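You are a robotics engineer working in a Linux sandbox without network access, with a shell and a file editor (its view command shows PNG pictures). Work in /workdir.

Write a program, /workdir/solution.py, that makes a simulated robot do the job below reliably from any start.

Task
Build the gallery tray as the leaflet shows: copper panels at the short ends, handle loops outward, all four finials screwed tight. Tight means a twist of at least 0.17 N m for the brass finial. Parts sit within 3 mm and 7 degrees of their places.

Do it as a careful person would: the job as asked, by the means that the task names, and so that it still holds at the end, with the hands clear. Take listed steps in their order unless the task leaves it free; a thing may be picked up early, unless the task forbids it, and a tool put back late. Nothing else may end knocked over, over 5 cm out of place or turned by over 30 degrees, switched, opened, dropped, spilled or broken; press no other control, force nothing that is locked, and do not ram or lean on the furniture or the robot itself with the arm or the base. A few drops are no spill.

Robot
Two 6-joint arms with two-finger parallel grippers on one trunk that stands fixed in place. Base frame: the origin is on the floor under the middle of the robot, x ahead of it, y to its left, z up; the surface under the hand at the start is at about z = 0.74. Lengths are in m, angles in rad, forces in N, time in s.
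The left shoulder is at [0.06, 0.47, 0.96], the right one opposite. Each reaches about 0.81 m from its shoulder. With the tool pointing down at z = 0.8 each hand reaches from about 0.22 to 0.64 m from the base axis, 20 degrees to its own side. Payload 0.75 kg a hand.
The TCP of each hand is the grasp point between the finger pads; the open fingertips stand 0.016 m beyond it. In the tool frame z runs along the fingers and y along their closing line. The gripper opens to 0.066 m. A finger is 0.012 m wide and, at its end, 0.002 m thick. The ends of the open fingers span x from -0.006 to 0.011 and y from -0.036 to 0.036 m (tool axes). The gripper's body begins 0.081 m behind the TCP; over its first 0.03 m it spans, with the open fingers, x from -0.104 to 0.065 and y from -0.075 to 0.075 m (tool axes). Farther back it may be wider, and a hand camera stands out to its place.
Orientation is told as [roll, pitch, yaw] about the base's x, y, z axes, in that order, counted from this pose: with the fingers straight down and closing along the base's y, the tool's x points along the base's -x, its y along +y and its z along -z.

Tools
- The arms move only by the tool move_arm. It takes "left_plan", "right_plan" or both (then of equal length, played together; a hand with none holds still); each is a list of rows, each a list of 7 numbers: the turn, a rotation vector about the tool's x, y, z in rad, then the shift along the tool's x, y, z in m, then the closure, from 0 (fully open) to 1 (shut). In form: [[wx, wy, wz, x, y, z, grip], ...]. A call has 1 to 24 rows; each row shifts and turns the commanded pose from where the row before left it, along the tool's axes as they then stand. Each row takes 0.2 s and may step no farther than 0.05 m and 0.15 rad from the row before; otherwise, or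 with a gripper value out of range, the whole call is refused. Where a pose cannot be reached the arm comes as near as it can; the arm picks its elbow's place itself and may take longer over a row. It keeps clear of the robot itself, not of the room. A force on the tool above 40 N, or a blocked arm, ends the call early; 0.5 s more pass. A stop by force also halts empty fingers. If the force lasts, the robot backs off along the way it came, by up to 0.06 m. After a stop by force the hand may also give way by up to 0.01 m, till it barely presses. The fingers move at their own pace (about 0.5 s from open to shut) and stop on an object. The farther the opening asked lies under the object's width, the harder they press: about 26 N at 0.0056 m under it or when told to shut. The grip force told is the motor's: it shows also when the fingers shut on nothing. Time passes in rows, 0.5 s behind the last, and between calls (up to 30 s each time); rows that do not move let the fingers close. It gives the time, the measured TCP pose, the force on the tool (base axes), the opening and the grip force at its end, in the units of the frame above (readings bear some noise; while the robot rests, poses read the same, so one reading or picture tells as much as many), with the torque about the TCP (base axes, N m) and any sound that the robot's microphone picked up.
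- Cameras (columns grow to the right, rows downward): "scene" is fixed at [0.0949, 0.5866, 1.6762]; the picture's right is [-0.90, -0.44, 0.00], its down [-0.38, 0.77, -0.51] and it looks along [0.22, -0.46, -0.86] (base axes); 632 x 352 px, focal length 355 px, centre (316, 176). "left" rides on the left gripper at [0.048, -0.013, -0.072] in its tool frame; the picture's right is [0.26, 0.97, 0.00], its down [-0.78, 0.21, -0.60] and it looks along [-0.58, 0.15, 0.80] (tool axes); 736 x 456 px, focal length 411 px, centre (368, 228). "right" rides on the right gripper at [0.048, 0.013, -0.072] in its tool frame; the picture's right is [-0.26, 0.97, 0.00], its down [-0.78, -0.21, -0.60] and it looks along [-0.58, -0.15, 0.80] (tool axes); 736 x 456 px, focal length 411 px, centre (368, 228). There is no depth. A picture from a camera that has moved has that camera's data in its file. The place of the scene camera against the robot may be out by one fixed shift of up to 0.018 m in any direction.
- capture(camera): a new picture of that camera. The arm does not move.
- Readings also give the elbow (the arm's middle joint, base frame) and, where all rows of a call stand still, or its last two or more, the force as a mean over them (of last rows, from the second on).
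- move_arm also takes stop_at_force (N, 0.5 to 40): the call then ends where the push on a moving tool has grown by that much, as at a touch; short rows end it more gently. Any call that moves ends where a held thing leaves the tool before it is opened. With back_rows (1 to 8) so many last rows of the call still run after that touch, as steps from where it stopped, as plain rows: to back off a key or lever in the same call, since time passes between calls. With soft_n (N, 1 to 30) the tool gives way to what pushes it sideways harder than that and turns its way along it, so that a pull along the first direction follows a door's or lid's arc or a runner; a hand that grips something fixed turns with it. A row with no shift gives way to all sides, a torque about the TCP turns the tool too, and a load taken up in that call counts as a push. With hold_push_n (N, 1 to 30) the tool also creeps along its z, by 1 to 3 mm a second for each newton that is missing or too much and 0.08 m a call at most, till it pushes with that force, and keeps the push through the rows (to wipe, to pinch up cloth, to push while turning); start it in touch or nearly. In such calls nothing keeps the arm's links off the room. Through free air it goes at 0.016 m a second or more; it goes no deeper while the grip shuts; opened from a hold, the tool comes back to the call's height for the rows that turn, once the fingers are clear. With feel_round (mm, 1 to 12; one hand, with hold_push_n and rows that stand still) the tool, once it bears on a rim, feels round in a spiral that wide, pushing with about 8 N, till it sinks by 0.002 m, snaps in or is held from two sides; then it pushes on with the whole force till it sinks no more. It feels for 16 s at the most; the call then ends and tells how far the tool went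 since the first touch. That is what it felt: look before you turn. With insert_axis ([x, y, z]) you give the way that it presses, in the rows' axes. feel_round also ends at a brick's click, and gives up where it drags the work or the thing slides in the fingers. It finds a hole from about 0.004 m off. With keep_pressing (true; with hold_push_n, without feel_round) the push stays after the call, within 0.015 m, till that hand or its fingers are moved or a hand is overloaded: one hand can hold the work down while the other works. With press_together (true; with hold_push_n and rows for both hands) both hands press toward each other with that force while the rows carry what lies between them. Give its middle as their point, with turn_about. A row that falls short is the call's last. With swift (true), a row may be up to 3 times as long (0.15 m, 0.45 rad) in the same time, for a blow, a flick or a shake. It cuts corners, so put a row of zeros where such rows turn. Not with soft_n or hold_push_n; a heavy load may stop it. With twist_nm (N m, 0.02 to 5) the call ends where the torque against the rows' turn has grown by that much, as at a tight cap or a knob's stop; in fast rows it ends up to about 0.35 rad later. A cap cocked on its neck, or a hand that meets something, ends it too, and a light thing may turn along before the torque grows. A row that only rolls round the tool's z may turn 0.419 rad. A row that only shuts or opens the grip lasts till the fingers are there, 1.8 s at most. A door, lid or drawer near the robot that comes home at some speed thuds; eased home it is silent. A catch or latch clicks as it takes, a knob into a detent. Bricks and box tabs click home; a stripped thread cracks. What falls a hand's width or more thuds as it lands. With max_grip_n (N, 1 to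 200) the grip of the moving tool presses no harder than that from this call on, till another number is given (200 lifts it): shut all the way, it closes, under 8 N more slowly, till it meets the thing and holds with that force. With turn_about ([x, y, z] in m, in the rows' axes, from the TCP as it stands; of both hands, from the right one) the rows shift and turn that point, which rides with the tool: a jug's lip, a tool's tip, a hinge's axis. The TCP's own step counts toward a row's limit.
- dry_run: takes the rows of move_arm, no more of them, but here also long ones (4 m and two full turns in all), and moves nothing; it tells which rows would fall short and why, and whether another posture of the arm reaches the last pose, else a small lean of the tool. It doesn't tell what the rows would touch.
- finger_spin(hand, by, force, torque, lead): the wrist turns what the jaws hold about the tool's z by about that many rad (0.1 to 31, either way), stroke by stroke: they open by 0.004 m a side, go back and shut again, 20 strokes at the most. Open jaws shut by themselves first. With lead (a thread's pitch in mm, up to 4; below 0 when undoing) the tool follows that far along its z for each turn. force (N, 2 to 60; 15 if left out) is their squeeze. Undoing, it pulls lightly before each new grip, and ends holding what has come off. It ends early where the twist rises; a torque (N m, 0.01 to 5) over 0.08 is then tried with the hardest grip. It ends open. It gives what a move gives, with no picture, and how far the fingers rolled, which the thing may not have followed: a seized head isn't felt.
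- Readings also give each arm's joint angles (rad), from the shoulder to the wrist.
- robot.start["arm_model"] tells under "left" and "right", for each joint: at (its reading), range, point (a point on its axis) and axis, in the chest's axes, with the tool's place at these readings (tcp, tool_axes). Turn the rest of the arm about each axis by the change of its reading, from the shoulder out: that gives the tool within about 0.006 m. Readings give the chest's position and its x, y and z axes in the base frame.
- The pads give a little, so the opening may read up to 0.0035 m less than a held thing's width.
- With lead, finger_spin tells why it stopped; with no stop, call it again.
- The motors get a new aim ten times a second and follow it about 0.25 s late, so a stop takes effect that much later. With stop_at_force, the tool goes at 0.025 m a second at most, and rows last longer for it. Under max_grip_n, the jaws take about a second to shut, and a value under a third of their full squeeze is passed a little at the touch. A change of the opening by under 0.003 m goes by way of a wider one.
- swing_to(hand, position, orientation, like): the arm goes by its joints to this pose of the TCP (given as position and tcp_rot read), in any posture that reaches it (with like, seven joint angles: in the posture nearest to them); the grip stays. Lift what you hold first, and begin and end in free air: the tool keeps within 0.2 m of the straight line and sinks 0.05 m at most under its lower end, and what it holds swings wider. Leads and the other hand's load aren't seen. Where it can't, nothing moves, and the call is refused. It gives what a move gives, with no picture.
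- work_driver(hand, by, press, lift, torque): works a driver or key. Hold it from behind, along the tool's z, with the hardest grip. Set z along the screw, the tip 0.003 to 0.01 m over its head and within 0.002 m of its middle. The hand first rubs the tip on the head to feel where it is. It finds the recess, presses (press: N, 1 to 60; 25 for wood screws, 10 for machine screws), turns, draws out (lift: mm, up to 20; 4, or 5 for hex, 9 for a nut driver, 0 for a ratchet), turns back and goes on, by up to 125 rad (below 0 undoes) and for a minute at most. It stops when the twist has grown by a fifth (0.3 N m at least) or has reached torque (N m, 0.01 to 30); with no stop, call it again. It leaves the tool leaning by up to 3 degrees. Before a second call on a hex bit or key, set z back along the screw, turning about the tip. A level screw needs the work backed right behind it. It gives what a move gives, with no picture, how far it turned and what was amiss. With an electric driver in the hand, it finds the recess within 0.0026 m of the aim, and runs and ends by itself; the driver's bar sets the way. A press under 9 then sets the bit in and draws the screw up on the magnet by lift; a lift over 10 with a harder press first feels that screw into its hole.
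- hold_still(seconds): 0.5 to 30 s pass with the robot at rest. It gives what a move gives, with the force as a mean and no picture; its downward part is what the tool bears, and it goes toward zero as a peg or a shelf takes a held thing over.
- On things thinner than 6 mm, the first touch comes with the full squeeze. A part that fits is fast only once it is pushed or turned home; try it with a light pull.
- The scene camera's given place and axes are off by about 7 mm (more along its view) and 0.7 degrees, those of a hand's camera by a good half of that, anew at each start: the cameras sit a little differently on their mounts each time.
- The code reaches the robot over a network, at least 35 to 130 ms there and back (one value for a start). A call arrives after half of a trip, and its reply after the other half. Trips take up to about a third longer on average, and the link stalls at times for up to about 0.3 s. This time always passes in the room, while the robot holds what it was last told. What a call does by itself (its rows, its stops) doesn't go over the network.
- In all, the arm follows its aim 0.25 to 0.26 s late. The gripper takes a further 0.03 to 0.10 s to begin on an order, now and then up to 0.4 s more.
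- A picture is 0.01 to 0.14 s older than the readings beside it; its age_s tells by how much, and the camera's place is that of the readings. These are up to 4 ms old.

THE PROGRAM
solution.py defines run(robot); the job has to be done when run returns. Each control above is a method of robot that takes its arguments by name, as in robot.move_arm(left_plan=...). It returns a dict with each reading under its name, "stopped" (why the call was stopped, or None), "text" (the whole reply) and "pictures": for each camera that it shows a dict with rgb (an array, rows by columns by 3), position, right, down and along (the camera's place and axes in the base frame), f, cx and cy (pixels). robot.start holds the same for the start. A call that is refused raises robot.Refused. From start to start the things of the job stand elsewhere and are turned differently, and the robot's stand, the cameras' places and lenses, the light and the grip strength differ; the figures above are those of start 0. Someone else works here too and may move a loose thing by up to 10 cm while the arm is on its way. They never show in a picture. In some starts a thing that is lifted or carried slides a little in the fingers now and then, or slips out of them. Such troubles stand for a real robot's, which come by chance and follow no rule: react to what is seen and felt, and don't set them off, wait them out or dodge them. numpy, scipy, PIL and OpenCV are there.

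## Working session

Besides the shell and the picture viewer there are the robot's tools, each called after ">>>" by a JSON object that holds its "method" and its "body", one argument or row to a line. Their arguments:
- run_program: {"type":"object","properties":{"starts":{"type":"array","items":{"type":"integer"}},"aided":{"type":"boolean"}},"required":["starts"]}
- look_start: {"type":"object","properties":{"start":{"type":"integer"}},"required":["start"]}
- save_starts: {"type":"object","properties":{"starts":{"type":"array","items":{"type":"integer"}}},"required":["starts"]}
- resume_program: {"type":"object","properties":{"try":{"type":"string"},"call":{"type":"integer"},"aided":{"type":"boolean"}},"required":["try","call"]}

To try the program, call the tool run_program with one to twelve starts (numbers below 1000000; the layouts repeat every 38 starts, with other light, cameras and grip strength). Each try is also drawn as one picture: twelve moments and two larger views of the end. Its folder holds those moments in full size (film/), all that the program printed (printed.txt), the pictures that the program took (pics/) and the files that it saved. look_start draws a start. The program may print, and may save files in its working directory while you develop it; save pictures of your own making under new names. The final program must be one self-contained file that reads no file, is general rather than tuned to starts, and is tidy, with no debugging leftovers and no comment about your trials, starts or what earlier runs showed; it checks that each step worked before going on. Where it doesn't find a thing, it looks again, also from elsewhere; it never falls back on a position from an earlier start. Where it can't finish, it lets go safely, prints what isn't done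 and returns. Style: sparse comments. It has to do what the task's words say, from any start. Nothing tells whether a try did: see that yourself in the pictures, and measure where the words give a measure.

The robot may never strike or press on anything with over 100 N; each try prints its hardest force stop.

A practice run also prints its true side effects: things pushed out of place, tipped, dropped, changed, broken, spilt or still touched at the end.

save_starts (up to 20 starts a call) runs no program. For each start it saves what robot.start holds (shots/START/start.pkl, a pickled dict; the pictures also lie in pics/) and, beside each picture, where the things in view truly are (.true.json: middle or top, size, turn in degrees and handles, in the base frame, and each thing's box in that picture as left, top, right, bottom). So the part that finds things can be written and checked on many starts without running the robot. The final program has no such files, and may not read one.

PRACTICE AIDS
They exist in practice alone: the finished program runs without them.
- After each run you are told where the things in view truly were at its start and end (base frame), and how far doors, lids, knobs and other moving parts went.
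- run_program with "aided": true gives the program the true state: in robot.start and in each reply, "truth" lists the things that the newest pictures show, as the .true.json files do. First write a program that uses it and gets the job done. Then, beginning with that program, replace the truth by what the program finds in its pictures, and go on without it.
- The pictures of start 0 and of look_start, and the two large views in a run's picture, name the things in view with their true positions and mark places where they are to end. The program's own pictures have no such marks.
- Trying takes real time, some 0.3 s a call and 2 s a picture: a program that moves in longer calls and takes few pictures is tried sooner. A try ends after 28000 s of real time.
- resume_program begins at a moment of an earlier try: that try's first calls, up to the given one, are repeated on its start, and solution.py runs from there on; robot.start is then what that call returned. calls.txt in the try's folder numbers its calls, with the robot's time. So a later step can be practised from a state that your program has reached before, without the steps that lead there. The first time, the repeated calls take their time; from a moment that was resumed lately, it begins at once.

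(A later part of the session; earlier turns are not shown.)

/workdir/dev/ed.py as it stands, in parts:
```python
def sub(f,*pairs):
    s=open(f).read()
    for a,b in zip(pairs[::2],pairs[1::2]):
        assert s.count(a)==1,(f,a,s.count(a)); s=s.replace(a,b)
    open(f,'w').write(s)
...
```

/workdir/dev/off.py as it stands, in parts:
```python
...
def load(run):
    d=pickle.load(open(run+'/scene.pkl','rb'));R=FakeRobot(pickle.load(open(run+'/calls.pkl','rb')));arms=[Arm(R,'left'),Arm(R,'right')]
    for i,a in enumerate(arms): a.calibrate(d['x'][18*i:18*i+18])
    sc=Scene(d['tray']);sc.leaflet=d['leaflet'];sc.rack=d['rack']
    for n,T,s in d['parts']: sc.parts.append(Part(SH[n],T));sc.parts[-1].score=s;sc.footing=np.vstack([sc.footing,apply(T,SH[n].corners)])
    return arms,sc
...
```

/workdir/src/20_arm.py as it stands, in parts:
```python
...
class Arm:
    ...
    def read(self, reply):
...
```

```bash
cd /workdir && cat src/50_plan.py; cat dev/e17.py
```

```text
# ---------------------------------------------------------------- planning

TRAVEL_HEIGHT = TABLE + 0.105
DETOUR = 3.0


@cache
def hand_balls(side, *gaps):
    """Balls that fill the hand at these openings, in the tool frame: centres and radii."""
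    finger = [(x, 15.5, z, 12) for x in (-2, 12) for z in (-38, -52, -66)]
    for u, v in itertools.product(np.linspace(0, 1, 10) ** 1.3, np.linspace(0, 1, 5)):
        tip, root = np.array([8 - 9.5 * v, 1, 15.7, 1.1]), np.array([8 - 33 * v, 11.5 + 3 * v, -29 - 11 * v, 9.5])
        finger.append(tip + u * (root - tip))
    body = [(x, y, -87, 16) for x in (-26, -10, 6) for y in np.linspace(-62, 62, 7)]
    body += [(x, 0, -118, 27) for x in (-95, -65, -35)] + [(0, 0, z, 45) for z in (-140, -190)]
    body += [(53, -15 * side, -80, 12), (40, -15 * side, -100, 12)]
    fingers = [(np.array(finger) + [0, gap / 2 / MM, 0, 0]) * [1, s, 1, 1] for s in (1, -1) for gap in gaps]
    balls = np.vstack(fingers + [body]) * MM
    return balls[:, :3], balls[:, 3]


class Grasp:
    """A hold across the y of a frame in the part: at x along it, with the fingertips down to the height tip."""

    def __init__(self, width, spare, tip, x, tilt, frame=np.eye(4), cost=0):
        c, s = np.cos(tilt * DEG), abs(np.sin(tilt * DEG))
        pads = tool(np.array([x, 0, tip + 5.25 * s + 4 * c]) * MM, 0, tilt * DEG)
        self.pose = frame @ pads @ shift(-0.00325 * min(1, 0.4 + 3 * s), 0, -0.0125)
        self.width, self.opening, self.edgewise = width * MM, (width + 2 * spare) * MM, frame is PANEL_FACE
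        self.x, self.tilt, self.cost = x, tilt, cost + (x / 40) ** 2 / 2

    def passes_to(self, other):
        return self.edgewise and not other.edgewise and abs(self.x - other.x) >= 50 and other.x * other.tilt <= 0


def grasps(width, spare, tip, offsets, tilts, **options):
    """Grasps at all these offsets and tilts, and their mirror images."""
    ways = {(s * x, s * tilt) for x in offsets for tilt in tilts for s in (1, -1)}
    return [Grasp(width, spare, tip, x, tilt, **options) for x, tilt in sorted(ways)]


PANEL_FACE, POST_FACE = (pose(rot_x(PI / 2), (0, *shape.half[1:])) for shape in (BRASS, POST))
GRASPS = {POST: grasps(20, 8, 20, [0], (0, 10, 20, 30, 38, 45)),
          BRASS: grasps(3, 9, 19, range(-30, 31, 15), (0, 10, 20, 30, 38, 45)),
          RAIL: grasps(22, 7, 1.5, range(-100, 101, 20), (0, 15, 30, 45)),
          HANDLE: [grasp for yaw in (0, PI) for grasp in
                   grasps(24, 6, 4, (-15, 0, 15), (0, 10, 20, 30, 40), frame=flat(0, 0, 0, yaw))],
          FINIAL: grasps(23, 7, 3.5, [0], (0, 15, 30, 45, 55))}
# For parts that have toppled or lie in a tight spot.
RARE_GRASPS = {POST: grasps(20, 8, 20, [0], (55, 70, 90)) + grasps(20, 4, 29, (-7, 0, 7), (0, 20, 45, 65, 90), cost=1)
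               + grasps(40, 5, 5, [0], (0, 30), frame=POST_FACE, cost=1),
               BRASS: grasps(3, 4, 31, range(-48, 49, 16), (0, 20, 40), cost=1)
               + grasps(39, 5, 0, (-20, -35), (0, 15, 30), frame=PANEL_FACE, cost=1)
               + grasps(39, 7, -6, (-20, -35), (0, 15, 30), frame=PANEL_FACE),
               RAIL: grasps(22, 3, 3, range(-100, 101, 25), (0, 30), cost=1),
               HANDLE: grasps(24, 3, 7, range(-50, 51, 25), (0, 30), cost=1),
               FINIAL: grasps(23, 3, 3.5, [0], (0, 20, 45, 70, 90), cost=1)}
GRASPS[COPPER], RARE_GRASPS[COPPER] = GRASPS[BRASS], RARE_GRASPS[BRASS]


def hover(T, drop=0.02):
    """The pose over T at which a thing that hangs down by drop passes over everything."""
    return shift(z=max(0.02, TRAVEL_HEIGHT + drop - T[2, 3])) @ T


def pose_cost(arm, T, gaps, boxes, margin=0):
    """How awkward a pose of the hand is; infinite if it is out of reach or too close to something."""
    if not arm.reaches(T, margin / 2):
        return np.inf
    (centres, radii), q = hand_balls(arm.side, *gaps), arm.motors(T)
    balls, radii = apply(T, centres) + 0.003 * Z, radii + margin  # lifted, as the fingertips may touch down
    room = clearance(balls, radii, boxes)
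    if min(room, (balls[:, 2] - radii).min() - TABLE) < 0.002:
        return np.inf
    own = clearance(apply(forward(arm.shoulder, q), centres), radii, PLATFORM)
    if min(own, clearance(balls, radii - 0.01, PLATFORM)) < 0.002:
        return np.inf
    cramped = sum(max(0, 1 - gap / 0.01) ** 2 for gap in (room, own))
    strain = max(0, (arm.stretch(T) - 0.55) / 0.03) ** 2 + max(0, (q[1] - 1.14) / 0.04) ** 2
    failures = sum(apart(T, S) < 0.02 and angle(T, S) < 0.25 for S in arm.setbacks)
    return 3 * cramped + strain + 0.3 * q[3] ** 2 + (q[5] / 3) ** 4 + 0.05 / q[4] ** 2 + 2 * DETOUR * failures


def free_cost(arm, T, boxes):
    return pose_cost(arm, T, [OPEN], boxes, 0.01)


def edge_risk(T):
    """The cost of setting a part down near the table's rear edge."""
    return 40 * max(0, 0.31 - T[0, 3])


def clear_way(arm, A, B, boxes):
    """Poses from A to B that keep the hand and its load well off the boxes."""
    centres, radii = hand_balls(arm.side, OPEN)
    if arm.part:
        load = apply(arm.hold, np.vstack([arm.part.shape.corners, arm.part.shape.edges[::4, :3]]))
        centres, radii = np.vstack([centres, load]), np.r_[radii, np.zeros(len(load))]
    middle = arm.true_pose((arm.motors(A) + arm.motors(B)) / 2)
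    middle[2, 3] = max(A[2, 3], B[2, 3])
    detours = [([], 0, 0), *itertools.product([[middle]], (0, 0.15, 0.3), (0.03, 0.08)),
               *itertools.product([[A], [B], [A, B]], (0.15, 0.3), [0.02])]
    ways = []
    for poses, inward, up in detours:
        vias = [shift(*inward * (arm.shoulder - P[:3, 3])[:2], up) @ P for P in poses]
        if all(map(arm.reaches, vias)):
            way = [P for leg in zip([A, *vias], [*vias, B]) for P in arm.arc(*leg)]
            risk = sum(max(0, 1 - clearance(apply(P, centres), radii, boxes) / 0.02) ** 4 for P in way[:-1])
            ways.append((risk + 0.003 * len(way), way))
            if risk < 0.003:
                break
    return min(ways, key=first)[1]


def view_of(arms, point, scene, distance=0.28, size=0.02, near=None, avoid=()):
    """An arm and a pose from which its camera looks down on the square round a point; or None.

    The hand is turned like near if that is given, and looks from another side than in the pictures to avoid.
    """
    options, best, boxes = [], (np.inf, None), scene.boxes()
    for arm, turn, tilt, farther in itertools.product(arms, range(-150, 151, 30), range(-30, 41, 10), (0, 0.06)):
        heading = np.arctan2(*(point - arm.shoulder)[1::-1]) if near is None else yaw_of(near) + PI
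        T = view_pose(arm, point, distance + farther, heading + turn * DEG, tilt * DEG, row=130)
        alike = sum(max(0, 0.7 - apart(T @ arm.eye, pic.camera) / distance) for pic in avoid)
        options.append((abs(tilt) / 10 + abs(turn) / 40 + 20 * farther + 10 * alike, arm, T))
    for cost, arm, T in sorted(options, key=first):
        if cost < best[0] and T[2, 3] > TRAVEL_HEIGHT + 0.02:
            hidden = View(arm, arm.motors(T)).hidden(point + size * SQUARE, scene.screens())
            best = min(best, (cost + free_cost(arm, T, boxes) + 12 * hidden.mean(), (arm, T)), key=first)
    return best[1]


def meeting(giver, taker, grasp, boxes):
    """The giver's pose for a hand-over, and the like pose of the panel in which the taker gets it."""
    options = []
    for S, tilt, turn in itertools.product(giver.part.shape.alike, *[range(-45, 46, 15)] * 2):
        T = tool((0.34, 0, 0.92), roll=-giver.side * PI / 4) @ pose(rot_y(tilt * DEG) @ rot_z(turn * DEG))
        P = T @ giver.hold @ S
        if (giver.hold @ S)[0, 0] < 0 and P[2, 2] > 0.3:
            taking = sum(free_cost(taker, P @ shift(z=z) @ grasp.pose, boxes) for z in (0, 0.1)) / 2
            options.append((free_cost(giver, T, boxes) + taking + (tilt ** 2 + turn ** 2) / 2000, T, S))
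    cost, T, S = min(options, key=first)
    if cost == np.inf:
        raise Failed("the hands cannot meet")
    return T, S


class Place:
    """A pose for a part, with the cost of each arm and grasp there, and the cost of going on from there."""

    def __init__(self, T, costs, slot=None, onward=0):
        self.pose, self.costs, self.turns, self.slot, self.onward = T, costs.min(2), costs.argmin(2), slot, onward


Move = namedtuple("Move", "cost part arm grasp turn place slot")
Slide = namedtuple("Slide", "cost part arm touch step")


class Planner:
    """Finds the ways in which some grasps get parts of one shape to their slots."""

    def __init__(self, scene, arms, shape, rare=False):
        self.scene, self.arms, self.shape, self.rare = scene, arms, shape, rare
        self.grasps = GRASPS[shape] + RARE_GRASPS[shape] * rare
        self.swaps = np.array([[DETOUR if a.passes_to(b) else np.inf for b in self.grasps] for a in self.grasps])
        self.no_way = np.full((len(arms), len(self.grasps), len(shape.alike)), np.inf)

    def place(self, T, boxes, slot=None, onward=0):
        shape, costs = self.shape, self.no_way.copy()
        low = shape.heights(T)[0]
        for (j, grasp), (k, S) in itertools.product(enumerate(self.grasps), enumerate(shape.alike)):
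            H = T @ S @ grasp.pose
            if H[2, 2] > -0.55 or abs(H[2, 1]) > 0.8 or slot is not None and shape is FINIAL and grasp.tilt:
                continue
            tilt = np.arccos(min(1, -H[2, 2])) / DEG
            cost = grasp.cost + (tilt / 35) ** 2 / 2 + (tilt / 32) ** 4 * (slot is not None and shape is POST)
            for i, arm in enumerate(self.arms):
                if arm.reaches(hover(H, H[2, 3] - low)):
                    costs[i, j, k] = cost + pose_cost(arm, H, (grasp.width, grasp.opening), boxes)
        return Place(T, costs, slot, onward)

    def source(self, part):
        for i, arm in enumerate(self.arms):
            if arm.part is part:
                costs, j = self.no_way.copy(), self.grasps.index(arm.grasp)
                costs[i, j], costs[1 - i, :, 0] = np.inf if arm.grasp.edgewise else 0, self.swaps[j]
                return Place(part.pose, costs)
        return self.place(part.pose, self.scene.boxes(part))

    def move(self, part, source, targets):
        total = source.costs + [target.costs + target.onward for target in targets]
        n, i, j = np.unravel_index(total.argmin(), total.shape)
        target, alike = targets[n], self.shape.alike
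        return Move(total.min(), part, self.arms[i], self.grasps[j], alike[source.turns[i, j]],
                    self.scene.anchored(target.pose @ alike[target.turns[i, j]]), target.slot)

    def free_poses(self, part, rest, turns, count):
        """Poses in which a part can be set down to be taken anew, the handiest for both arms first."""
        scene, shape = self.scene, self.shape
        spots = [(norm(p[:2] - [0.33, 0]) + RANDOM.uniform(0, 0.12), p, turn)
                 for p in grid(range(220, 621, 15), range(-300, 301, 30), [0]) for turn in turns]
        found, boxes = [], scene.boxes(part) + PLATFORM
        for cost, p, turn in sorted(spots, key=first):
            raised = scene.over_tray(p) and shape not in PANELS
            T = flat(*p[:2], TABLE + FLOOR * raised, yaw_of(scene.tray) + turn * DEG) @ rest
            room = clearance(apply(shift(z=0.02 * raised) @ T, shape.edges[::3, :3]), 0, boxes)
            corners = apply(T, shape.corners)
            if room > 0.008 and (scene.over_tray(corners).all() if raised else scene.on_table(corners)):
                found.append((cost - 3 * room, T))
                if len(found) > 5 * count:
                    break
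        return [T for _, T in sorted(found, key=first)[:count]]

    def halfway_poses(self, part):
        """Each with what a stop there costs."""
        scene, shape = self.scene, self.shape
        if shape in PANELS:
            grooves = [scene.tray @ S for S in [spot(0, 0, 0, 90)] + scene.open_slots(shape)]
            on_edge = self.free_poses(part, shift(), range(0, 180, 30), 8) if self.rare else []
            return ([(T, DETOUR) for T in grooves if not scene.neighbours(part, T, 0.01)]
                    + [(T, 2 * DETOUR + edge_risk(T)) for T in on_edge])
        turns = {FINIAL: [0], POST: (0, 30, 60), RAIL: (0, 15, -15), HANDLE: range(0, 360, 30)}[shape]
        poses = self.free_poses(part, shift(), turns, 40)
        if abs(part.pose[2, 2]) < 0.9:
            poses += [T for rest in RESTS[shape][1:] for T in self.free_poses(part, rest, range(0, 360, 30), 30)]
        return [(T, DETOUR + edge_risk(T)) for T in poses]

    def route(self, part, source, goal):
        """The first move on the best way to the goal, with stops and a hand-over where they help."""
        boxes = self.scene.boxes(part)
        stops = [(self.place(T, boxes, onward=np.inf), cost) for T, cost in self.halfway_poses(part)]
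        places = [goal] + [stop for stop, _ in stops]
        for _ in range(3):
            onward = np.min([place.costs + place.onward for place in places], 0)
            for stop, cost in stops:
                stop.onward = cost + (stop.costs + onward).min()
        in_the_air = Place(part.pose, (onward[::-1, None] + self.swaps).min(2, keepdims=True))
        return self.move(part, source, places + [in_the_air])

    def move_aside(self, part):
        """The move that gets a part out of another's way."""
        scene = self.scene
        stops = [self.place(T, scene.boxes(part), onward=cost + 1.5 * DETOUR) for T, cost in self.halfway_poses(part)
                 if apart(T, part.pose) > 0.08 and scene.seat_of(self.shape, T) is None]
        return self.move(part, self.source(part), stops + [Place(part.pose, self.no_way)])

    def touch_cost(self, arm, T, boxes):
        return pose_cost(arm, T, [0], boxes) if arm.reaches(hover(T)) else np.inf

    def best_draw(self, rail, goal):
        """The slide, with the fingertips in one of its holes, that makes a rail handiest."""
        scene, boxes = self.scene, self.scene.boxes(rail)
        touches = [(arm, hole, tool(rail.middle + rail.pose[:3, 0] * hole + RAIL.half[2] * Z, yaw * DEG, tilt * DEG)
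                    @ shift(*-FINGER[0][0])) for arm, hole, yaw, tilt in
                   itertools.product(self.arms, (-0.125, 0, 0.125), range(0, 360, 15), (25, 35, 45))]
        touches = [(arm, hole, T) for arm, hole, T in touches if self.touch_cost(arm, T, boxes) < np.inf]
        outline, best = apply(rail.pose, RAIL.edges[::4, :3]), Slide(np.inf, rail, None, None, None)
        for step in grid(range(-90, 91, 15), range(-120, 121, 40), [0]):
            if step.any() and scene.on_table(apply(rail.pose, RAIL.corners * 0.7) + step) and all(
                    clearance(outline + u * step, 0, boxes) > 0.013 * u for u in (0.25, 0.5, 0.75, 1)):
                drawn = self.place(shift(*step) @ rail.pose, boxes)
                cost = self.move(rail, drawn, [goal]).cost + DETOUR + 10 * norm(step)
                along, across, _ = step @ rail.pose[:3, :3]
                for arm, hole, T in touches:
                    if cost < best.cost and (not hole or along * np.sign(hole) > 4 * abs(across)):
                        effort = sum(self.touch_cost(arm, P, boxes) for P in (T, shift(*step) @ T))
                        effort += 0.5 * T[:3, 2] @ step / norm(step)
                        touch = inv(rail.pose) @ shift(z=-0.007) @ T
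                        best = min(best, Slide(cost + effort, rail, arm, touch, step), key=first)
        return best

    def best_push(self, part):
        """The push with the shut fingertips that best gets a part out of a tight spot."""
        scene, boxes, best = self.scene, self.scene.boxes(part), Slide(np.inf, part, None, None, None)
        outline = apply(part.pose, self.shape.sharp_edges[:, :3])
        for heading in np.arange(0, 2 * PI, PI / 8) + yaw_of(level_frame(self.shape, part.pose)):
            step, (along, across, up) = rot_z(heading) @ X * 0.04, ((outline - part.middle) @ rot_z(heading)).T
            rear = outline[np.argmin(along + np.abs(across) + 0.3 * np.abs(up))]
            rear = np.r_[rear[:2], min(rear[2], outline[:, 2].max() - 0.002)]
            room = sum(min(0.01, clearance(outline + 0.004 * Z + u * step, 0, boxes + PLATFORM))
                       for u in (0.3, 0.5, 0.8))
            after = self.place(shift(*0.8 * step) @ part.pose, boxes).costs.min()
            cost = min(after, 12) + 400 * (0.03 - room) + 20 * (not scene.on_table([part.middle + step]))
            for arm, turn, tilt, (back, low) in itertools.product(self.arms, range(0, 360, 45), (-30, 0, 30),
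                                                                  ((0.2, -0.0015), (0.3, -0.0015), (0.2, 0.004))):
                if cost < best.cost:
                    T = tool(rear - back * step + low * Z, heading + turn * DEG, tilt * DEG) @ shift(-0.003, 0, -0.0165)
                    effort = self.touch_cost(arm, T, scene.boxes()) + self.touch_cost(arm, shift(*step) @ T, boxes)
                    effort += 500 * max(0, low) + abs(tilt) / 60 + RANDOM.random()
                    best = min(best, Slide(cost + effort, part, arm, inv(part.pose) @ T, step), key=first)
        return best

    def next_move(self, parts, slots):
        """The best move for one of these parts: straight to a slot if that is easy, or else on the way there."""
        scene = self.scene
        sources = [self.source(part) for part in parts]
        goals = [self.place(scene.tray @ S, scene.boxes() if parts[1:] else scene.boxes(*parts), S) for S in slots]
        moves = [[self.move(part, source, [goal]) for goal in goals] for part, source in zip(parts, sources)]
        pairs = zip(*linear_sum_assignment([[min(move.cost, 100) for move in row] for row in moves]))
        # Panels change hands in open slots, so the hardest goes first; other parts make room for each other.
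        for i, j in sorted(pairs, key=lambda pair: moves[pair[0]][pair[1]].cost, reverse=self.shape in PANELS):
            best, part = moves[i][j], parts[i]
            if best.cost > DETOUR and sources[i].costs.min() < np.inf:
                best = self.route(part, sources[i], goals[j])
            if self.shape is RAIL and best.cost > 2 * DETOUR and all(arm.part is None for arm in self.arms):
                best = min(best, self.best_draw(part, goals[j]), key=first)
            if best.cost < np.inf:
                break
        return best, slots[j]

def emulate_drops(b):
    rng = np.random.default_rng(START); _take = b.take; left = {POST: 2, BRASS: 2, COPPER: 1, RAIL: 1, HANDLE: 2, FINIAL: 2}
    def take(m):
        DROP[0] = None; _take(m)
        if left[m.part.shape] and m.part.slot is None and not m.grasp.edgewise and rng.random() < (0.3 if m.part.shape is POST else 0.5):
            left[m.part.shape] -= 1; DROP[0] = rng.uniform(0.04, 0.4)
    b.take = take
_run = run; _init3 = Builder.__init__
def _init4(b, robot):
    _init3(b, robot)
    if 1000 <= START < 2000: emulate_drops(b)
Builder.__init__ = _init4
def run(robot):
    import traceback
    try: _run(robot)
    except Exception: log('CRASH', traceback.format_exc())
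    b = JOB[0]
    log('END', {s.name: len(b.scene.open_slots(s)) for s in SLOTS if b.scene.open_slots(s)}, sum(p.tight for p in b.scene.parts), mem())
```

```bash
cd /workdir && cat tmp/k2.py; echo ------; cat tmp/k3.py; echo -----; cat tmp/k1.py; echo ----; cat tmp/sel.txt; echo; cat dev/off.py; cat dev/ed.py; ls -la tmp/*.pkl | tail
```

```text
exec(open('dev/off.py').read())
def log(*a): pass
CS=pickle.load(open('tmp/insp.pkl','rb'))
def idx(run,call): return next(i for i,c in enumerate(CS) if c['run'].endswith('t%d'%run) and c['call']==call)
for run,call,P in ((1157,1026,(.326,-.014,.818)),(1171,941,(.374,.208,.818)),(1160,807,(.38,-.114,.818))): CS[idx(run,call)]['want'].append(('finial',np.array(P),3))
def case(i):
    c=CS[i];sc=Scene(c['tray']);sc.leaflet,sc.rack=c['leaflet'],c['rack']
    for n,T,seated in c['parts']:
        p=Part(SH[n],T);sc.parts.append(p)
        if seated: p.slot=min(SLOTS[p.shape],key=lambda S:norm(apply(sc.tray@S,p.shape.middle)-p.middle));p.tight=True
    return sc,[mkpic(s) for s in c['G']]
def targets(i):
    c=CS[i];t=[(n,P) for n,P,v in c['want'] if v>1]
    return t+[(n,P) for n,P,w in c['found'] if not any(m==n and norm(P-Q)<.015 for m,Q in t)]
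def test(i):
    sc,pics=case(i);c=CS[i];T=targets(i);out=[]
    for sh in SLOTS:
        if sc.missing(sh):
            f=sc.best_guess(sh,pics);W=[P for n,P in T if n==sh.name];M=apply(f.pose,sh.middle) if f else np.zeros(3)
            out.append((i,c['run'][-4:],c['call'],sh.name,bool(W),round(f.worth) if f else 0,int(min([norm(M-P) for P in W]+[.999])*1e3),(M*1e3).astype(int).tolist()))
    return out
if __name__=='__main__' and sys.argv[0].endswith('k2.py'):
    from multiprocessing import Pool
    R=[r for o in Pool(2).map(test,eval(sys.argv[1]),1) for r in o]
    if len(sys.argv)>2: pickle.dump(R,open(sys.argv[2],'wb'))
    for r in R:
        if len(sys.argv)<3 or (r[4] and (r[5]<55 or r[6]>14)) or (not r[4] and r[5]>32): print(*r)
------
exec(open('tmp/k2.py').read())
rows=[]
for a in eval(sys.argv[1]):
    i=idx(*a[:2]);sc,pics=case(i);n,P=targets(i)[a[2] if a[2:] else 0];sh=SH[n];f=sc.best_guess(sh,pics);ims=[]
    if f: print(a,n,'worth %d count %d match %.2f surplus %d seen %.2f'%(f.worth,f.count,f.match,f.surplus,f.seen),apply(f.pose,sh.middle)*1e3,f.pose[2,:3])
    r=130 if sh.half.max()<.03 else 300
    for p in pics:
        h=np.dstack([sc.hint(p,sh)*255]*3).astype(np.uint8);im=np.ascontiguousarray(p.rgb[:,:,::-1])
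        if f: h=draw(p,f.pose,facing(p,f.pose,sh.edges,sc.boxes()+sh.solid(f.pose)),h)
        ims+=[cv2.resize(cv2.getRectSubPix(x,(r,r),tuple(p.pixels(P).tolist())),(200,200),interpolation=cv2.INTER_AREA if r>200 else cv2.INTER_CUBIC) for x in (im,h)]
    rows.append(hs(ims))
cv2.imwrite('tmp/a.png',vs(rows))
-----
exec(open('dev/off.py').read())
import re
TN={'grooved post':'post','brass panel':'brass panel','copper panel':'copper panel','wooden rail':'rail','loop handle':'handle','brass finial':'finial'}
cases=[]
for run in sorted(glob.glob('runs/02[2378]_*')+glob.glob('runs/029_*')+glob.glob('runs/03*_*')):
    if not os.path.exists(run+'/shots.pkl'): continue
    S=shots(run);L=open(run+'/log.txt').read().split('\n');d=pickle.load(open(run+'/scene.pkl','rb'))
    for n,l in enumerate(L):
        m=re.match(r'\[(\d+) \d+s p(\d+)\] INSPECT \[(.*)\]',l)
        if not m: continue
        k=int(m[2])+1;P=np.array(m[3].split(),float)/1e3;G=S[k:k+3]
        if len(G)<3 or 'file' not in G[2]: continue
        found=[];gone=[]
        for l2 in L[n+1:n+16]:
            m2=re.match(r'\[\d+ \d+s p(\d+)\] +(found|gone) ([a-z ]+?) (?:([\d.]+) [\d.]+ )?\[([^]]*)\]',l2)
            if m2 and int(m2[1])==k+2: (found if m2[2]=='found' else gone).append((m2[3],np.array(m2[5].split(),float)/1e3,m2[4]))
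        tray,parts=G[2]['scene'];parts=[p for p in parts if not any(g[0]==p[0] and norm(apply(p[1],SH[p[0]].middle)-g[1])<.002 for g in gone)]
        T={}
        for s in G:
            for t in s['truth'] or []:
                if t['name'] in TN: T.setdefault((TN[t['name']],*np.round(t['centre'],3)),[]).append(1)
        want=[(key[0],np.array(key[1:]),len(v)) for key,v in T.items() if norm((np.array(key[1:])-P)[:2])<.11 and not any(p[0]==key[0] and norm(apply(p[1],SH[p[0]].middle)-key[1:])<.012 for p in parts) and sum(p[0]==key[0] for p in parts)<len(SLOTS[SH[key[0]]])]
        for s in G: s.pop('truth');s['truth']=None
        cases.append(dict(run=run,call=int(m[1]),k=k,P=P,G=G,tray=tray,parts=parts,leaflet=d['leaflet'],rack=d['rack'],want=want,found=found))
pickle.dump(cases,open('tmp/insp.pkl','wb'))
ok=0
for i,c in enumerate(cases):
    for nm,P,n in c['want']:
        if any(f[0]==nm and norm(f[1]-P)<.008 for f in c['found']): ok+=1
        else: print(i,c['run'][5:].replace('start',''),c['call'],'MISS',nm,(P*1e3).astype(int),'off',int(norm((P-c['P'])[:2])*1e3),'views',n,[(f[0],(f[1]*1e3).astype(int),f[2]) for f in c['found'] if f[0]==nm] or '')
print(len(cases),ok)
----
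[idx(*a) for a in ((1157,1026),(1171,941),(1160,807),(1157,793),(1157,803),(1143,723),(1143,810),(1154,824),(1145,776),(1145,539),(1140,803),(1140,415),(1028,704),(1032,554),(1149,830))]

import pickle,sys,glob,os
exec(''.join(open(f).read() for f in sorted(glob.glob('/workdir/src/*.py'))))
np.set_printoptions(precision=2, suppress=True, linewidth=200)
def wrap(a,period=2*PI): return (a+period/2)%period-period/2
class FakeArm:
    def __init__(s,name): s.name=name; s.side=1 if name=='left' else -1
    def true_pose(s,q): return s.tcp
    lens=410.9,np.array([367.5,227.5]),np.array([736,456])
CASTS={}
def mkpic(s):
    a=FakeArm(s['h']);a.q=s['q'];a.gap=s['gap'];a.tcp=s['tcp'];a.eye=inv(s['tcp'])@s['camera'];a.casts=CASTS.setdefault((s.get('file','').split('/pics')[0],s['h']),[])
    p=Picture(dict(rgb=cv2.imdecode(s['png'],1) if 'png' in s else cv2.imread(s['file'])[:,:,::-1].copy(),f=410.9,cx=368,cy=228),a);p.tag=s['tag'];p.truth=s.get('truth');return p
def rect(p,F,half,cell,step=0.005):
    im=np.ascontiguousarray(p.from_above(p.rgb,F,half,cell)[:,:,::-1]); o=im.copy()
    for ax in (0,1):
        n=int(half[ax]/step)
        for k in range(-n,n+1):
            c=int(round((k*step+half[ax])/cell))
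            if ax==0: cv2.line(o,(c,0),(c,9999),(0,0,255),1); cv2.putText(im,'%g'%round(k*step*1e3,1),(c+1,10),0,.35,(255,255,0),1);cv2.putText(o,'%g'%round(k*step*1e3,1),(c+1,10),0,.35,(255,255,0),1)
            else: cv2.line(o,(0,c),(9999,c),(0,0,255),1); cv2.putText(im,'%g'%round(k*step*1e3,1),(0,c-1),0,.35,(255,255,0),1);cv2.putText(o,'%g'%round(k*step*1e3,1),(0,c-1),0,.35,(255,255,0),1)
    return cv2.addWeighted(im,.7,o,.3,0)
def hs(ims):
    H=max(i.shape[0] for i in ims); return np.hstack([np.pad(i,((0,H-i.shape[0]),(0,2),(0,0))) for i in ims])
def vs(ims):
    H=max(i.shape[1] for i in ims); return np.vstack([np.pad(i,((0,2),(0,H-i.shape[1]),(0,0))) for i in ims])
def ray(p,uv): d=p.camera[:3,:3]@np.r_[(np.array(uv)-p.centre)/p.f,1]; return p.camera[:3,3],d/norm(d)
def tri(obs):
    A=np.zeros((3,3));b=np.zeros(3)
    for p,uv in obs:
        o,d=ray(p,uv);M=np.eye(3)-np.outer(d,d);A+=M;b+=M@o
    X=np.linalg.solve(A,b);return X,[norm(np.cross(X-ray(p,uv)[0],ray(p,uv)[1]))*1e3 for p,uv in obs]
def onz(p,uv,z): o,d=ray(p,uv); return o+d*(z-o[2])/d[2]
def calls(run):
    f=open(run+'/calls.pkl','rb');o=[]
    while 1:
        try:o.append(pickle.load(f))
        except Exception:return o
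class FakeRobot:
    def __init__(s,start): s.start=start
def draw(p,T,edges,im=None,col=(0,0,255),sc=1):
    if im is None: im=cv2.resize(np.ascontiguousarray(p.rgb[:,:,::-1]),None,fx=sc,fy=sc,interpolation=cv2.INTER_CUBIC)
    for u in p.project(apply(inv(p.camera)@T,edges[:,:3])):
        if abs(u).max()<3000: cv2.circle(im,tuple(np.round(((u+.5)*sc-.5)*16).astype(int)),14,col,-1,cv2.LINE_AA,4)
    return im
SH={s.name:s for s in SLOTS}
def shots(run):
    f=open(run+'/shots.pkl','rb');o=[]
    while 1:
        try:o.append(pickle.load(f))
        except Exception:break
    F=sorted([g for g in glob.glob(run+'/pics/*.png') if 'scene' not in g and int(os.path.basename(g).split('_')[0])],key=lambda g:int(os.path.basename(g).split('_')[0]))
    for s,g in zip(o,F[-len(o):] if len(F)>len(o)+1 or os.path.exists(run+'/film.png') else F): s['file']=g
    return o
def log(*a): print(*a)
def load(run):
    d=pickle.load(open(run+'/scene.pkl','rb'));R=FakeRobot(pickle.load(open(run+'/calls.pkl','rb')));arms=[Arm(R,'left'),Arm(R,'right')]
    for i,a in enumerate(arms): a.calibrate(d['x'][18*i:18*i+18])
    sc=Scene(d['tray']);sc.leaflet=d['leaflet'];sc.rack=d['rack']
    for n,T,s in d['parts']: sc.parts.append(Part(SH[n],T));sc.parts[-1].score=s;sc.footing=np.vstack([sc.footing,apply(T,SH[n].corners)])
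    return arms,sc
def top(sc,truth=(),k=400):
    im=np.full((int(.7*k),int(1.4*k),3),255,np.uint8);px=lambda P:np.c_[(.7-P[:,1])*k,(.82-P[:,0])*k].astype(np.int32);C=grid(*[(-1000,1000)]*3)
    def bx(b,col): cv2.polylines(im,[cv2.convexHull(px(apply(b[0],C*b[1])))],True,col,1)
    for b in PLATFORM+sc.rack+TRAY.solid(sc.tray): bx(b,(90,90,90))
    T,h=sc.leaflet;cv2.polylines(im,[px(apply(T,[(-.1,h[1],-.1),(-.1,-h[1],-.1),(-.1,-h[1],.2),(-.1,h[1],.2)]))],True,(200,0,200),1)
    for p in sc.parts:
        for b in p.shape.solid(p.pose): bx(b,{'steel':(255,0,0),'brass':(0,160,200),'copper':(0,0,255),'wood':(0,60,100)}[p.shape.colour])
        cv2.putText(im,'%.1f'%getattr(p,'score',0),tuple(px(p.middle[None])[0]+[5,-3]),0,.3,(0,0,0),1)
    for t in truth: cv2.circle(im,tuple(px(np.array([t['centre']]))[0]),2,(0,200,0),-1)
    return im
def state(run,call=None):
    run='runs/'+run;R=FakeRobot(pickle.load(open(run+'/calls.pkl','rb')));b=Builder(R)
    call=call or max(int(g.split('_')[-1][:-4]) for g in glob.glob(run+'/state_*'))
    d=pickle.load(open('%s/state_%d.pkl'%(run,call),'rb'));sc=b.scene=Scene(d['tray']);sc.leaflet,sc.rack,sc.footing=d['leaflet'],d['rack'],d['footing']
    for i,a in enumerate(b.arms): a.calibrate(d['x'][18*i:18*i+18])
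    sc.rack_slots=d.get('rack_slots',[])
    for n,T,k in d['parts']: sc.parts.append(Part(SH[n],T));sc.parts[-1].slot=None if k is None else SLOTS[SH[n]][k]
    return b
def sub(f,*pairs):
    s=open(f).read()
    for a,b in zip(pairs[::2],pairs[1::2]):
        assert s.count(a)==1,(f,a,s.count(a)); s=s.replace(a,b)
    open(f,'w').write(s)
def cut(f,a,b,new):
    s=open(f).read();i=s.index(a);j=s.index(b,i+1) if b else len(s);open(f,'w').write(s[:i]+new+s[j:])
-rw-r--r-- 1 agent agent    45743 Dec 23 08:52 tmp/cast.pkl
-rw-r--r-- 1 agent agent 14762226 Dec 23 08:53 tmp/cast2.pkl
-rw-r--r-- 1 agent agent    14461 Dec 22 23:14 tmp/det39.pkl
-rw-r--r-- 1 agent agent    14810 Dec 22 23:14 tmp/det75.pkl
-rw-r--r-- 1 agent agent     4816 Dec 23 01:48 tmp/eyes.pkl
-rw-r--r-- 1 agent agent  5361812 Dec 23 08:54 tmp/insp.pkl
-rw-r--r-- 1 agent agent  2717233 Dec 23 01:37 tmp/traces.pkl
```

```bash
cd /workdir && cat src/20_arm.py; cat dev/hooks.py
```

```text
# ---------------------------------------------------------------- arms

SAG = np.array([0, -0.0025, -0.0025, -0.010, -0.006, 0])
FRICTION = np.array([0.0022, 0.0145, 0.0075, 0.0024, 0.003, 0.0024])
REVERSAL = np.array([0.0015, 0.003, 0.003, 0.0015, 0.0015, 0.0015])
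OPEN = 0.066


class Arm:
    """One arm. Its methods take true poses and allow for calibration, sag and friction."""

    def __init__(self, robot, name):
        self.robot, self.name = robot, name
        self.side = 1 if name == "left" else -1
        start = robot.start
        self.shoulder = np.round(np.add(start["arm_model"][name]["point"][1], start["chest position"]), 3)
        self.read(start)
        data = start["pictures"][name]
        self.mount = pose((inv(self.reading) @ camera_pose(data))[:3, :3], (0.04835, -0.0128 * self.side, -0.07235))
        self.camera_bias = data["position"] - (self.reading @ self.mount)[:3, 3]
        self.lens = data["f"], np.array([data["cx"], data["cy"]]) - 0.5, np.array(np.shape(data["rgb"])[1::-1])
        self.calibrate(np.zeros(18))
        self.aim = self.reading
        self.goal = self.q
        self.trend = np.zeros(6)
        self.trim = np.zeros(6)
        self.grip = 0.0
        self.part = self.grasp = self.hold = self.first_hold = None
        self.in_step = False
        self.setbacks, self.casts = [], []

    def calibrate(self, errors):
        """Takes six joint offsets, the twist of the arm's foot and the twist of its camera."""
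        self.offsets = errors[:6]
        self.foot = shift(*self.shoulder) @ twist(errors[6:12]) @ shift(*-self.shoulder)
        self.to_foot = inv(self.foot)
        self.eye = self.mount @ twist(errors[12:])

    def read(self, reply):
        n = self.name
        R = Rotation.from_euler("xyz", reply[n + "_tcp_rot"]).as_matrix() @ DOWN
        self.reading = pose(R, reply[n + "_position"])
        self.q = inverse(self.shoulder, self.reading)
        self.gap = reply[n + "_finger_gap"]
        self.force = np.array(reply[n + "_ft_force"])
        self.twist = -np.dot(reply[n + "_torque"], R[:, 2])
        self.reply = reply

    def true_pose(self, q):
        return self.foot @ forward(self.shoulder, q + self.offsets)

    @property
    def tcp(self):
        return self.true_pose(self.q)

    def motors(self, T):
        return inverse(self.shoulder, self.to_foot @ T) - self.offsets

    def stretch(self, T):
        return norm((self.to_foot @ T)[:3] @ [0, 0, -HAND, 1] - self.shoulder)

    def reaches(self, T, spare=0.0):
        if not 0.13 < self.stretch(T) < REACH - spare:
            return False
        q = self.motors(T)
        return bool((q > Q_MIN).all() and (q < Q_MAX).all())

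    def command(self, q):
        self.trend = np.clip(self.trend + (q - self.goal) / REVERSAL, -1, 1)
        self.goal = q
        ask = q + SAG * gravity(q) + FRICTION * self.trend + self.trim
        return forward(self.shoulder, np.clip(ask, Q_MIN - 0.07, Q_MAX + [0, 0.02, 0.07, 0.07, 0.07, 0.07]))

    def send(self, aims):
        rows = []
        for T in aims:
            n = int(max(apart(self.aim, T) / 0.0495, angle(self.aim, T) / 0.149)) + 1
            for step in [blend(self.aim, T, (i + 1) / n) for i in range(n)]:
                rows.append([*untwist(inv(self.aim) @ step).tolist(), float(self.grip)])
                self.aim = step
        for i in range(0, len(rows), 24):
            self.read(self.robot.move_arm(**{self.name + "_plan": rows[i:i + 24]}))
            if self.reply["stopped"]:
                break
        if self.reply["stopped"] or apart(self.tcp, self.true_pose(self.goal)) > 0.03:
            self.lose_step()
            raise Failed(self.reply["stopped"] or f"the {self.name} arm fell short")
        if "out of reach" in self.reply["text"]:
            self.lose_step()

    def lose_step(self):
        self.aim, self.goal, self.in_step = self.reading, self.q, False
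        self.trend, self.trim = np.zeros(6), -SAG * gravity(self.q)

    def get_in_step(self, T=None):
        """An absolute move in free air, after which the commanded pose is known again."""
        self.trim = self.trim / 2 * self.in_step
        aim = self.command(self.goal if T is None else self.motors(T))
        turn = Rotation.from_matrix(aim[:3, :3] @ DOWN).as_euler("xyz")
        try:
            self.read(self.robot.swing_to(hand=self.name, position=aim[:3, 3].tolist(), orientation=turn.tolist(),
                                          like=self.reply[self.name + "_joint angles"]))
            self.aim, self.in_step = aim, True
        except self.robot.Refused:
            self.send([aim])

    def follow(self, poses):
        self.send([self.command(self.motors(T)) for T in poses])

    def line(self, T, step=0.02, start=None):
        A = self.true_pose(self.goal) if start is None else start
        n = int(max(apart(A, T) / step, angle(A, T) / 0.12)) + 1
        return [blend(A, T, (i + 1) / n) for i in range(n)]

    def move(self, T, step=0.02):
        self.follow(self.line(T, step))

    def arc(self, A, B):
        """Poses from A to B by way of the joints, never lower than the straight line."""
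        a, b = self.motors(A), self.motors(B)
        path, last = [], A
        for u in np.linspace(0, 1, 241)[1:-1]:
            T = self.true_pose(a + u * (b - a))
            T[2, 3] = max(T[2, 3], A[2, 3] + u * (B[2, 3] - A[2, 3]))
            if apart(last, T) > 0.035 or angle(last, T) > 0.115:
                path.append(T)
                last = T
        return path + [B]

    def ease(self, T, step=0.01):
        """A short move in free air; what it misses by trims the moves that follow."""
        poses, self.goal = self.line(T, step), self.q
        self.follow(poses)
        self.trim = np.clip(self.trim + 0.35 * (self.goal - self.q), -0.012, 0.012)
        log('    ease', (self.tcp - T)[:3, 3] * 1e3, (self.q - self.goal) * 1e3, self.trim * 1e3)

    def drag(self, step):
        """A slow move against friction; what the joints lag by is added to their aim."""
        trim, poses = self.trim, self.line(shift(*step) @ self.true_pose(self.goal), 0.003)
        for T in poses:
            self.follow([T])
            log('    drag', (self.tcp - T)[:3, 3] * 1e3, self.trim * 1e3, self.force)
            if norm(self.force) > 30:
                break
            self.trim = np.clip(self.trim + 0.6 * (self.goal - self.q), -0.08, 0.08)
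        self.trim, self.goal = trim, self.q
        self.follow([self.tcp])

    def spread(self, gap):
        """Sets the opening for the next move."""
        self.grip = float(np.clip(1 - gap / OPEN, 0, 1))

    def fingers(self, gap):
        self.spread(gap)
        self.send([self.aim])

    def holds(self):
        return max(0.001, self.grasp.width - 0.0035) < self.gap < self.grasp.width + 0.002

    def check_grip(self):
        if not self.holds():
            raise Failed(f"the {self.part.shape.name} is not in the fingers")

    def seize(self, part, grasp, T):
        """Shuts the fingers on the part at T; it lines up with the pads."""
        self.fingers(0)
        miss = untwist(inv(self.tcp) @ T @ grasp.pose)
        log('    gap', self.gap * 1e3, miss * 1e3)
        self.part, self.grasp = part, grasp
        self.hold = self.first_hold = twist(miss * [0, 1, 0, 1, 0, 1]) @ inv(grasp.pose)
        self.check_grip()

    def release(self):
        self.part = None
        with suppress(Failed):
            self.fingers(self.grasp.opening if self.holds() else self.gap + 0.005)

    @contextmanager
    def attempt(self, T):
        """Notes where a step fails, so that later plans shun that pose. A slip says nothing against it."""
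        loaded = self.part
        try:
            yield
        except Failed:
            if not loaded or self.holds():
                self.setbacks.append(T)
            raise

    def roll(self, turn, step=0.41, **limits):
        """Sets the fingers, then turns the last joint alone; returns why it was stopped, if it was."""
        n = int(np.ceil(abs(turn) / step))
        rows = [[0, 0, float(turn) / n if i else 0, 0, 0, 0, self.grip] for i in range(n + 1)]
        self.read(self.robot.move_arm(**{self.name + "_plan": rows}, **limits))
        self.aim, self.goal = self.aim @ flat(0, 0, 0, turn), self.goal + np.r_[0, 0, 0, 0, 0, turn]
        if self.reply["stopped"]:
            self.lose_step()
        return self.reply["stopped"]

    def look(self):
        time.sleep(0.35)  # lets the arm come to rest
        data = self.robot.capture(camera=self.name)["pictures"][self.name]
        self.reading = shift(*-self.camera_bias) @ camera_pose(data) @ inv(self.mount)
        self.q = inverse(self.shoulder, self.reading)
        return Picture(data, self)

# ---- dev hooks
import pickle, os, time, sys, re
np.set_printoptions(precision=1, suppress=True, linewidth=200)
_LOGF = open('log.txt', 'a', buffering=1)
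CALLS = []; NOW = [0, 0]
def log(*a): print('[%d %ds p%d]' % (len(CALLS), NOW[0], NOW[1] - 1), *[('%.3g' % v if isinstance(v, (float, np.floating)) else v) for v in a], file=_LOGF)
class Rec:
    def __init__(s, robot):
        s._r = robot; s.start = robot.start; s.Refused = robot.Refused; s.f = open('calls.pkl', 'wb'); s.n = 0
        pickle.dump(robot.start, s.f)
    def __getattr__(s, k):
        def f(**kw):
            try: r = getattr(s._r, k)(**kw)
            except s.Refused as e:
                pickle.dump((k, kw, str(e)), s.f); s.f.flush(); log('REFUSED', k, e); raise
            c = dict(r); c['pictures'] = {n: {a: b for a, b in p.items() if a != 'rgb'} for n, p in r['pictures'].items()}
            CALLS.append(k); pickle.dump((k, kw, c), s.f); s.f.flush(); NOW[0] = r.get('time') or NOW[0]
            if r.get('truth'): s.truth = r['truth']
            ex = {a: b for a, b in c.items() if not a.startswith(('left_', 'right_', 'chest', 'left joints', 'right joints')) and a not in ('pictures', 'truth', 'text', 'time', 'taken', 'stops so far') and b}
            if ex: log('  reply', k, ex)
            return r
        return f
_SHOTF = open('shots.pkl', 'wb'); _look = Arm.look
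def _shot(arm):
    p = _look(arm); NOW[1] += 1
    pickle.dump(dict(tag=sys._getframe(1).f_code.co_name, h=arm.name, call=len(CALLS), camera=p.camera, tcp=p.tcp, gap=p.gap, q=p.q, hold=arm.hold, held=arm.part and arm.part.shape.name, truth=arm.robot.__dict__.get('truth'),
                     scene=JOB and JOB[0].scene and (JOB[0].scene.tray, [(q.shape.name, q.pose, q.slot is not None) for q in JOB[0].scene.parts if q is not arm.part])), _SHOTF); _SHOTF.flush(); return p
Arm.look = _shot
JOB = []; _init = Workplace.__init__
def _init2(self, robot): JOB.append(self); _init(self, Rec(robot))
Workplace.__init__ = _init2
def save_state(b):
    sc=b.scene
    pickle.dump(dict(tray=sc.tray,leaflet=sc.leaflet,rack=sc.rack,leads=sc.leads,held=[a.part is not None for a in b.arms],footing=sc.footing,x=b.calx,mounts=[a.mount for a in b.arms],busy=b.arms.index(b.busy),
        parts=[(p.shape.name,p.pose,None if p.slot is None else [S is p.slot for S in SLOTS[p.shape]].index(True)) for p in sc.parts]),open('state_%d.pkl'%len(CALLS),'wb'))
def load_state(b,f):
    d=pickle.load(open(f,'rb'));sc=b.scene=Scene(d['tray']);sc.leaflet,sc.rack,sc.footing,b.calx=d['leaflet'],d['rack'],d['footing'],d['x'];SH={s.name:s for s in SLOTS}
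    for i,a in enumerate(b.arms): a.mount=d['mounts'][i];a.calibrate(d['x'][18*i:18*i+18]);a.get_in_step()
    b.busy=b.arms[d['busy']];sc.leads=d.get('leads',[]) or [d['last']]*(d.get('last') is not None)
    for n,T,k in d['parts']: sc.parts.append(Part(SH[n],T));sc.parts[-1].slot=None if k is None else SLOTS[SH[n]][k]
def log_move(b,m):
    if m.cost==np.inf: log('NOMOVE',m.part.shape.name,m.part.middle*1e3)
    elif isinstance(m,Slide): log('MOVE',m.part.shape.name,m.cost,m.arm.name,m.part.middle*1e3,'SLIDE',(m.part.pose@m.touch)[:3,2]*10,m.touch[:3,3]*1e3,m.step*1e3)
    else: g=m.grasp;log('MOVE',m.part.shape.name,m.cost,m.arm.name,m.part.middle*1e3,m.place()[:3,3]*1e3,'t%d x%d w%d/%d'%(g.tilt,g.x,g.width*1e3,g.opening*1e3),'EDGE' if g.edgewise else 'RELAY'*(m.slot is None))
START=int(os.getcwd().split('start')[-1].split('_')[0]) if 'start' in os.getcwd() else 0
def resume(robot, run, call):
    first = pickle.load(open('/workdir/runs/%s/calls.pkl' % run, 'rb'))
    robot.start = {**first, **robot.start, 'pictures': first['pictures'], 'arm_model': first['arm_model']}
    b = Builder(robot); load_state(b, '/workdir/runs/%s/state_%d.pkl' % (run, call)); return b

DROP = [None]; _send = Arm.send
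def _send2(arm, aims):
    if DROP[0] is None or not arm.part: return _send(arm, aims)
    P = np.array([arm.aim[:3, 3]] + [T[:3, 3] for T in aims]); s = np.cumsum(norm(np.diff(P, axis=0), axis=1))
    if s[-1] < DROP[0]: DROP[0] -= s[-1]; return _send(arm, aims)
    k = int((s >= DROP[0]).argmax()); DROP[0] = None; rows = []
    for i, T in enumerate(aims[:k + 2]):
        rows.append([*untwist(inv(arm.aim) @ T).tolist(), 1.0 if i < k else float(1 - (arm.gap + 0.005) / OPEN)]); arm.aim = T
    arm.robot.move_arm(**{arm.name + '_plan': rows[:24]}); arm.read(arm.robot.move_arm(**{arm.name + '_plan': [[0] * 6 + [1]]}))
    log('DEVDROP', arm.part.shape.name, arm.tcp[:3, 3] * 1e3)
    arm.lose_step(); arm.trim = np.zeros(6); raise Failed('dev drop')
Arm.send = _send2
def mem():
    import resource; return int(resource.getrusage(resource.RUSAGE_SELF).ru_maxrss / 1024), int(time.process_time())
```

```bash
cd /workdir && export OMP_NUM_THREADS=1 && python3 - <<'E'
exec(open('dev/ed.py').read())
sub('tmp/k2.py',"(1160,807,(.38,-.114,.818))","(1160,807,(.413,-.162,.752))")
E
time python3 tmp/k2.py "range(len(CS))" tmp/kA.pkl > tmp/kA.txt; wc -l tmp/kA.txt; awk '{print}' tmp/kA.txt | cut -c1-90 | head -150
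```

```text
Still running in the background as job /tmp/bash_jobs.1000/7c23c4c119c8 (pid 28604).
```

```bash
cd /workdir && cat > tmp/k4.py <<'E'
import pickle,sys,collections
R=pickle.load(open(sys.argv[1],'rb'));TH=float(sys.argv[2]) if sys.argv[2:] else 45
true=[r for r in R if r[4]];false=[r for r in R if not r[4]]
print('true',len(true),'found',sum(r[5]>TH and r[6]<15 for r in true),'weak',sum(r[5]<=TH and r[6]<15 for r in true),'wrong strong',sum(r[5]>TH and r[6]>=15 for r in true),'wrong weak',sum(r[5]<=TH and r[6]>=15 for r in true),'| false',len(false),'strong',sum(r[5]>TH for r in false),'>25',sum(r[5]>25 for r in false))
G=collections.defaultdict(list)
for r in R:
    if r[4] and (r[5]<=TH or r[6]>14): G['T',r[1],r[3]].append('%d:%d/%d'%(r[0],r[5],r[6]))
    elif not r[4] and r[5]>TH*.8: G['F',r[1],r[3]].append('%d:%d%s'%(r[0],r[5],r[7] if r[5]>TH else ''))
for k in sorted(G): print(*k,*G[k][:12],len(G[k]))
E
python3 tmp/k4.py tmp/kA.pkl
```

```text
true 300 found 269 weak 9 wrong strong 8 wrong weak 14 | false 127 strong 21 >25 57
F 1032 copper panel 23:83[339, -169, 747] 1
F 1140 brass panel 167:59[539, 132, 746] 168:61[503, 82, 790] 2
F 1143 handle 184:103[375, -125, 801] 192:84[375, -125, 801] 198:53[375, -126, 800] 232:56[375, -126, 801] 237:81[375, -126, 800] 5
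F 1145 finial 291:39 1
F 1145 handle 255:124[423, 118, 801] 258:46[422, 118, 800] 260:150[423, 118, 801] 262:45 266:39 267:109[423, 119, 801] 269:121[423, 118, 801] 271:44 272:44 276:126[424, 118, 801] 277:91[423, 118, 800] 278:57[423, 118, 800] 16
F 1160 finial 371:48[413, -162, 749] 373:43 2
F 1167 finial 399:64[360, -90, 750] 1
T 1028 brass panel 14:28/4 16:65/172 2
T 1038 brass panel 65:40/10 1
T 1039 brass panel 30:44/315 31:69/204 32:53/326 34:60/203 35:30/201 36:98/278 37:7/98 38:0/894 39:24/169 40:13/165 41:0/901 11
T 1121 brass panel 139:44/181 140:44/233 141:3/210 143:13/213 147:10/234 5
T 1140 brass panel 165:27/1 166:17/7 173:27/1 174:83/258 175:11/83 5
T 1143 handle 225:83/37 1
T 1145 rail 248:18/4 253:65/22 2
T 1154 handle 337:-2/46 1
T 1157 finial 359:19/8 1
T 1160 finial 369:42/2 1
T 1171 finial 406:19/6 1
```

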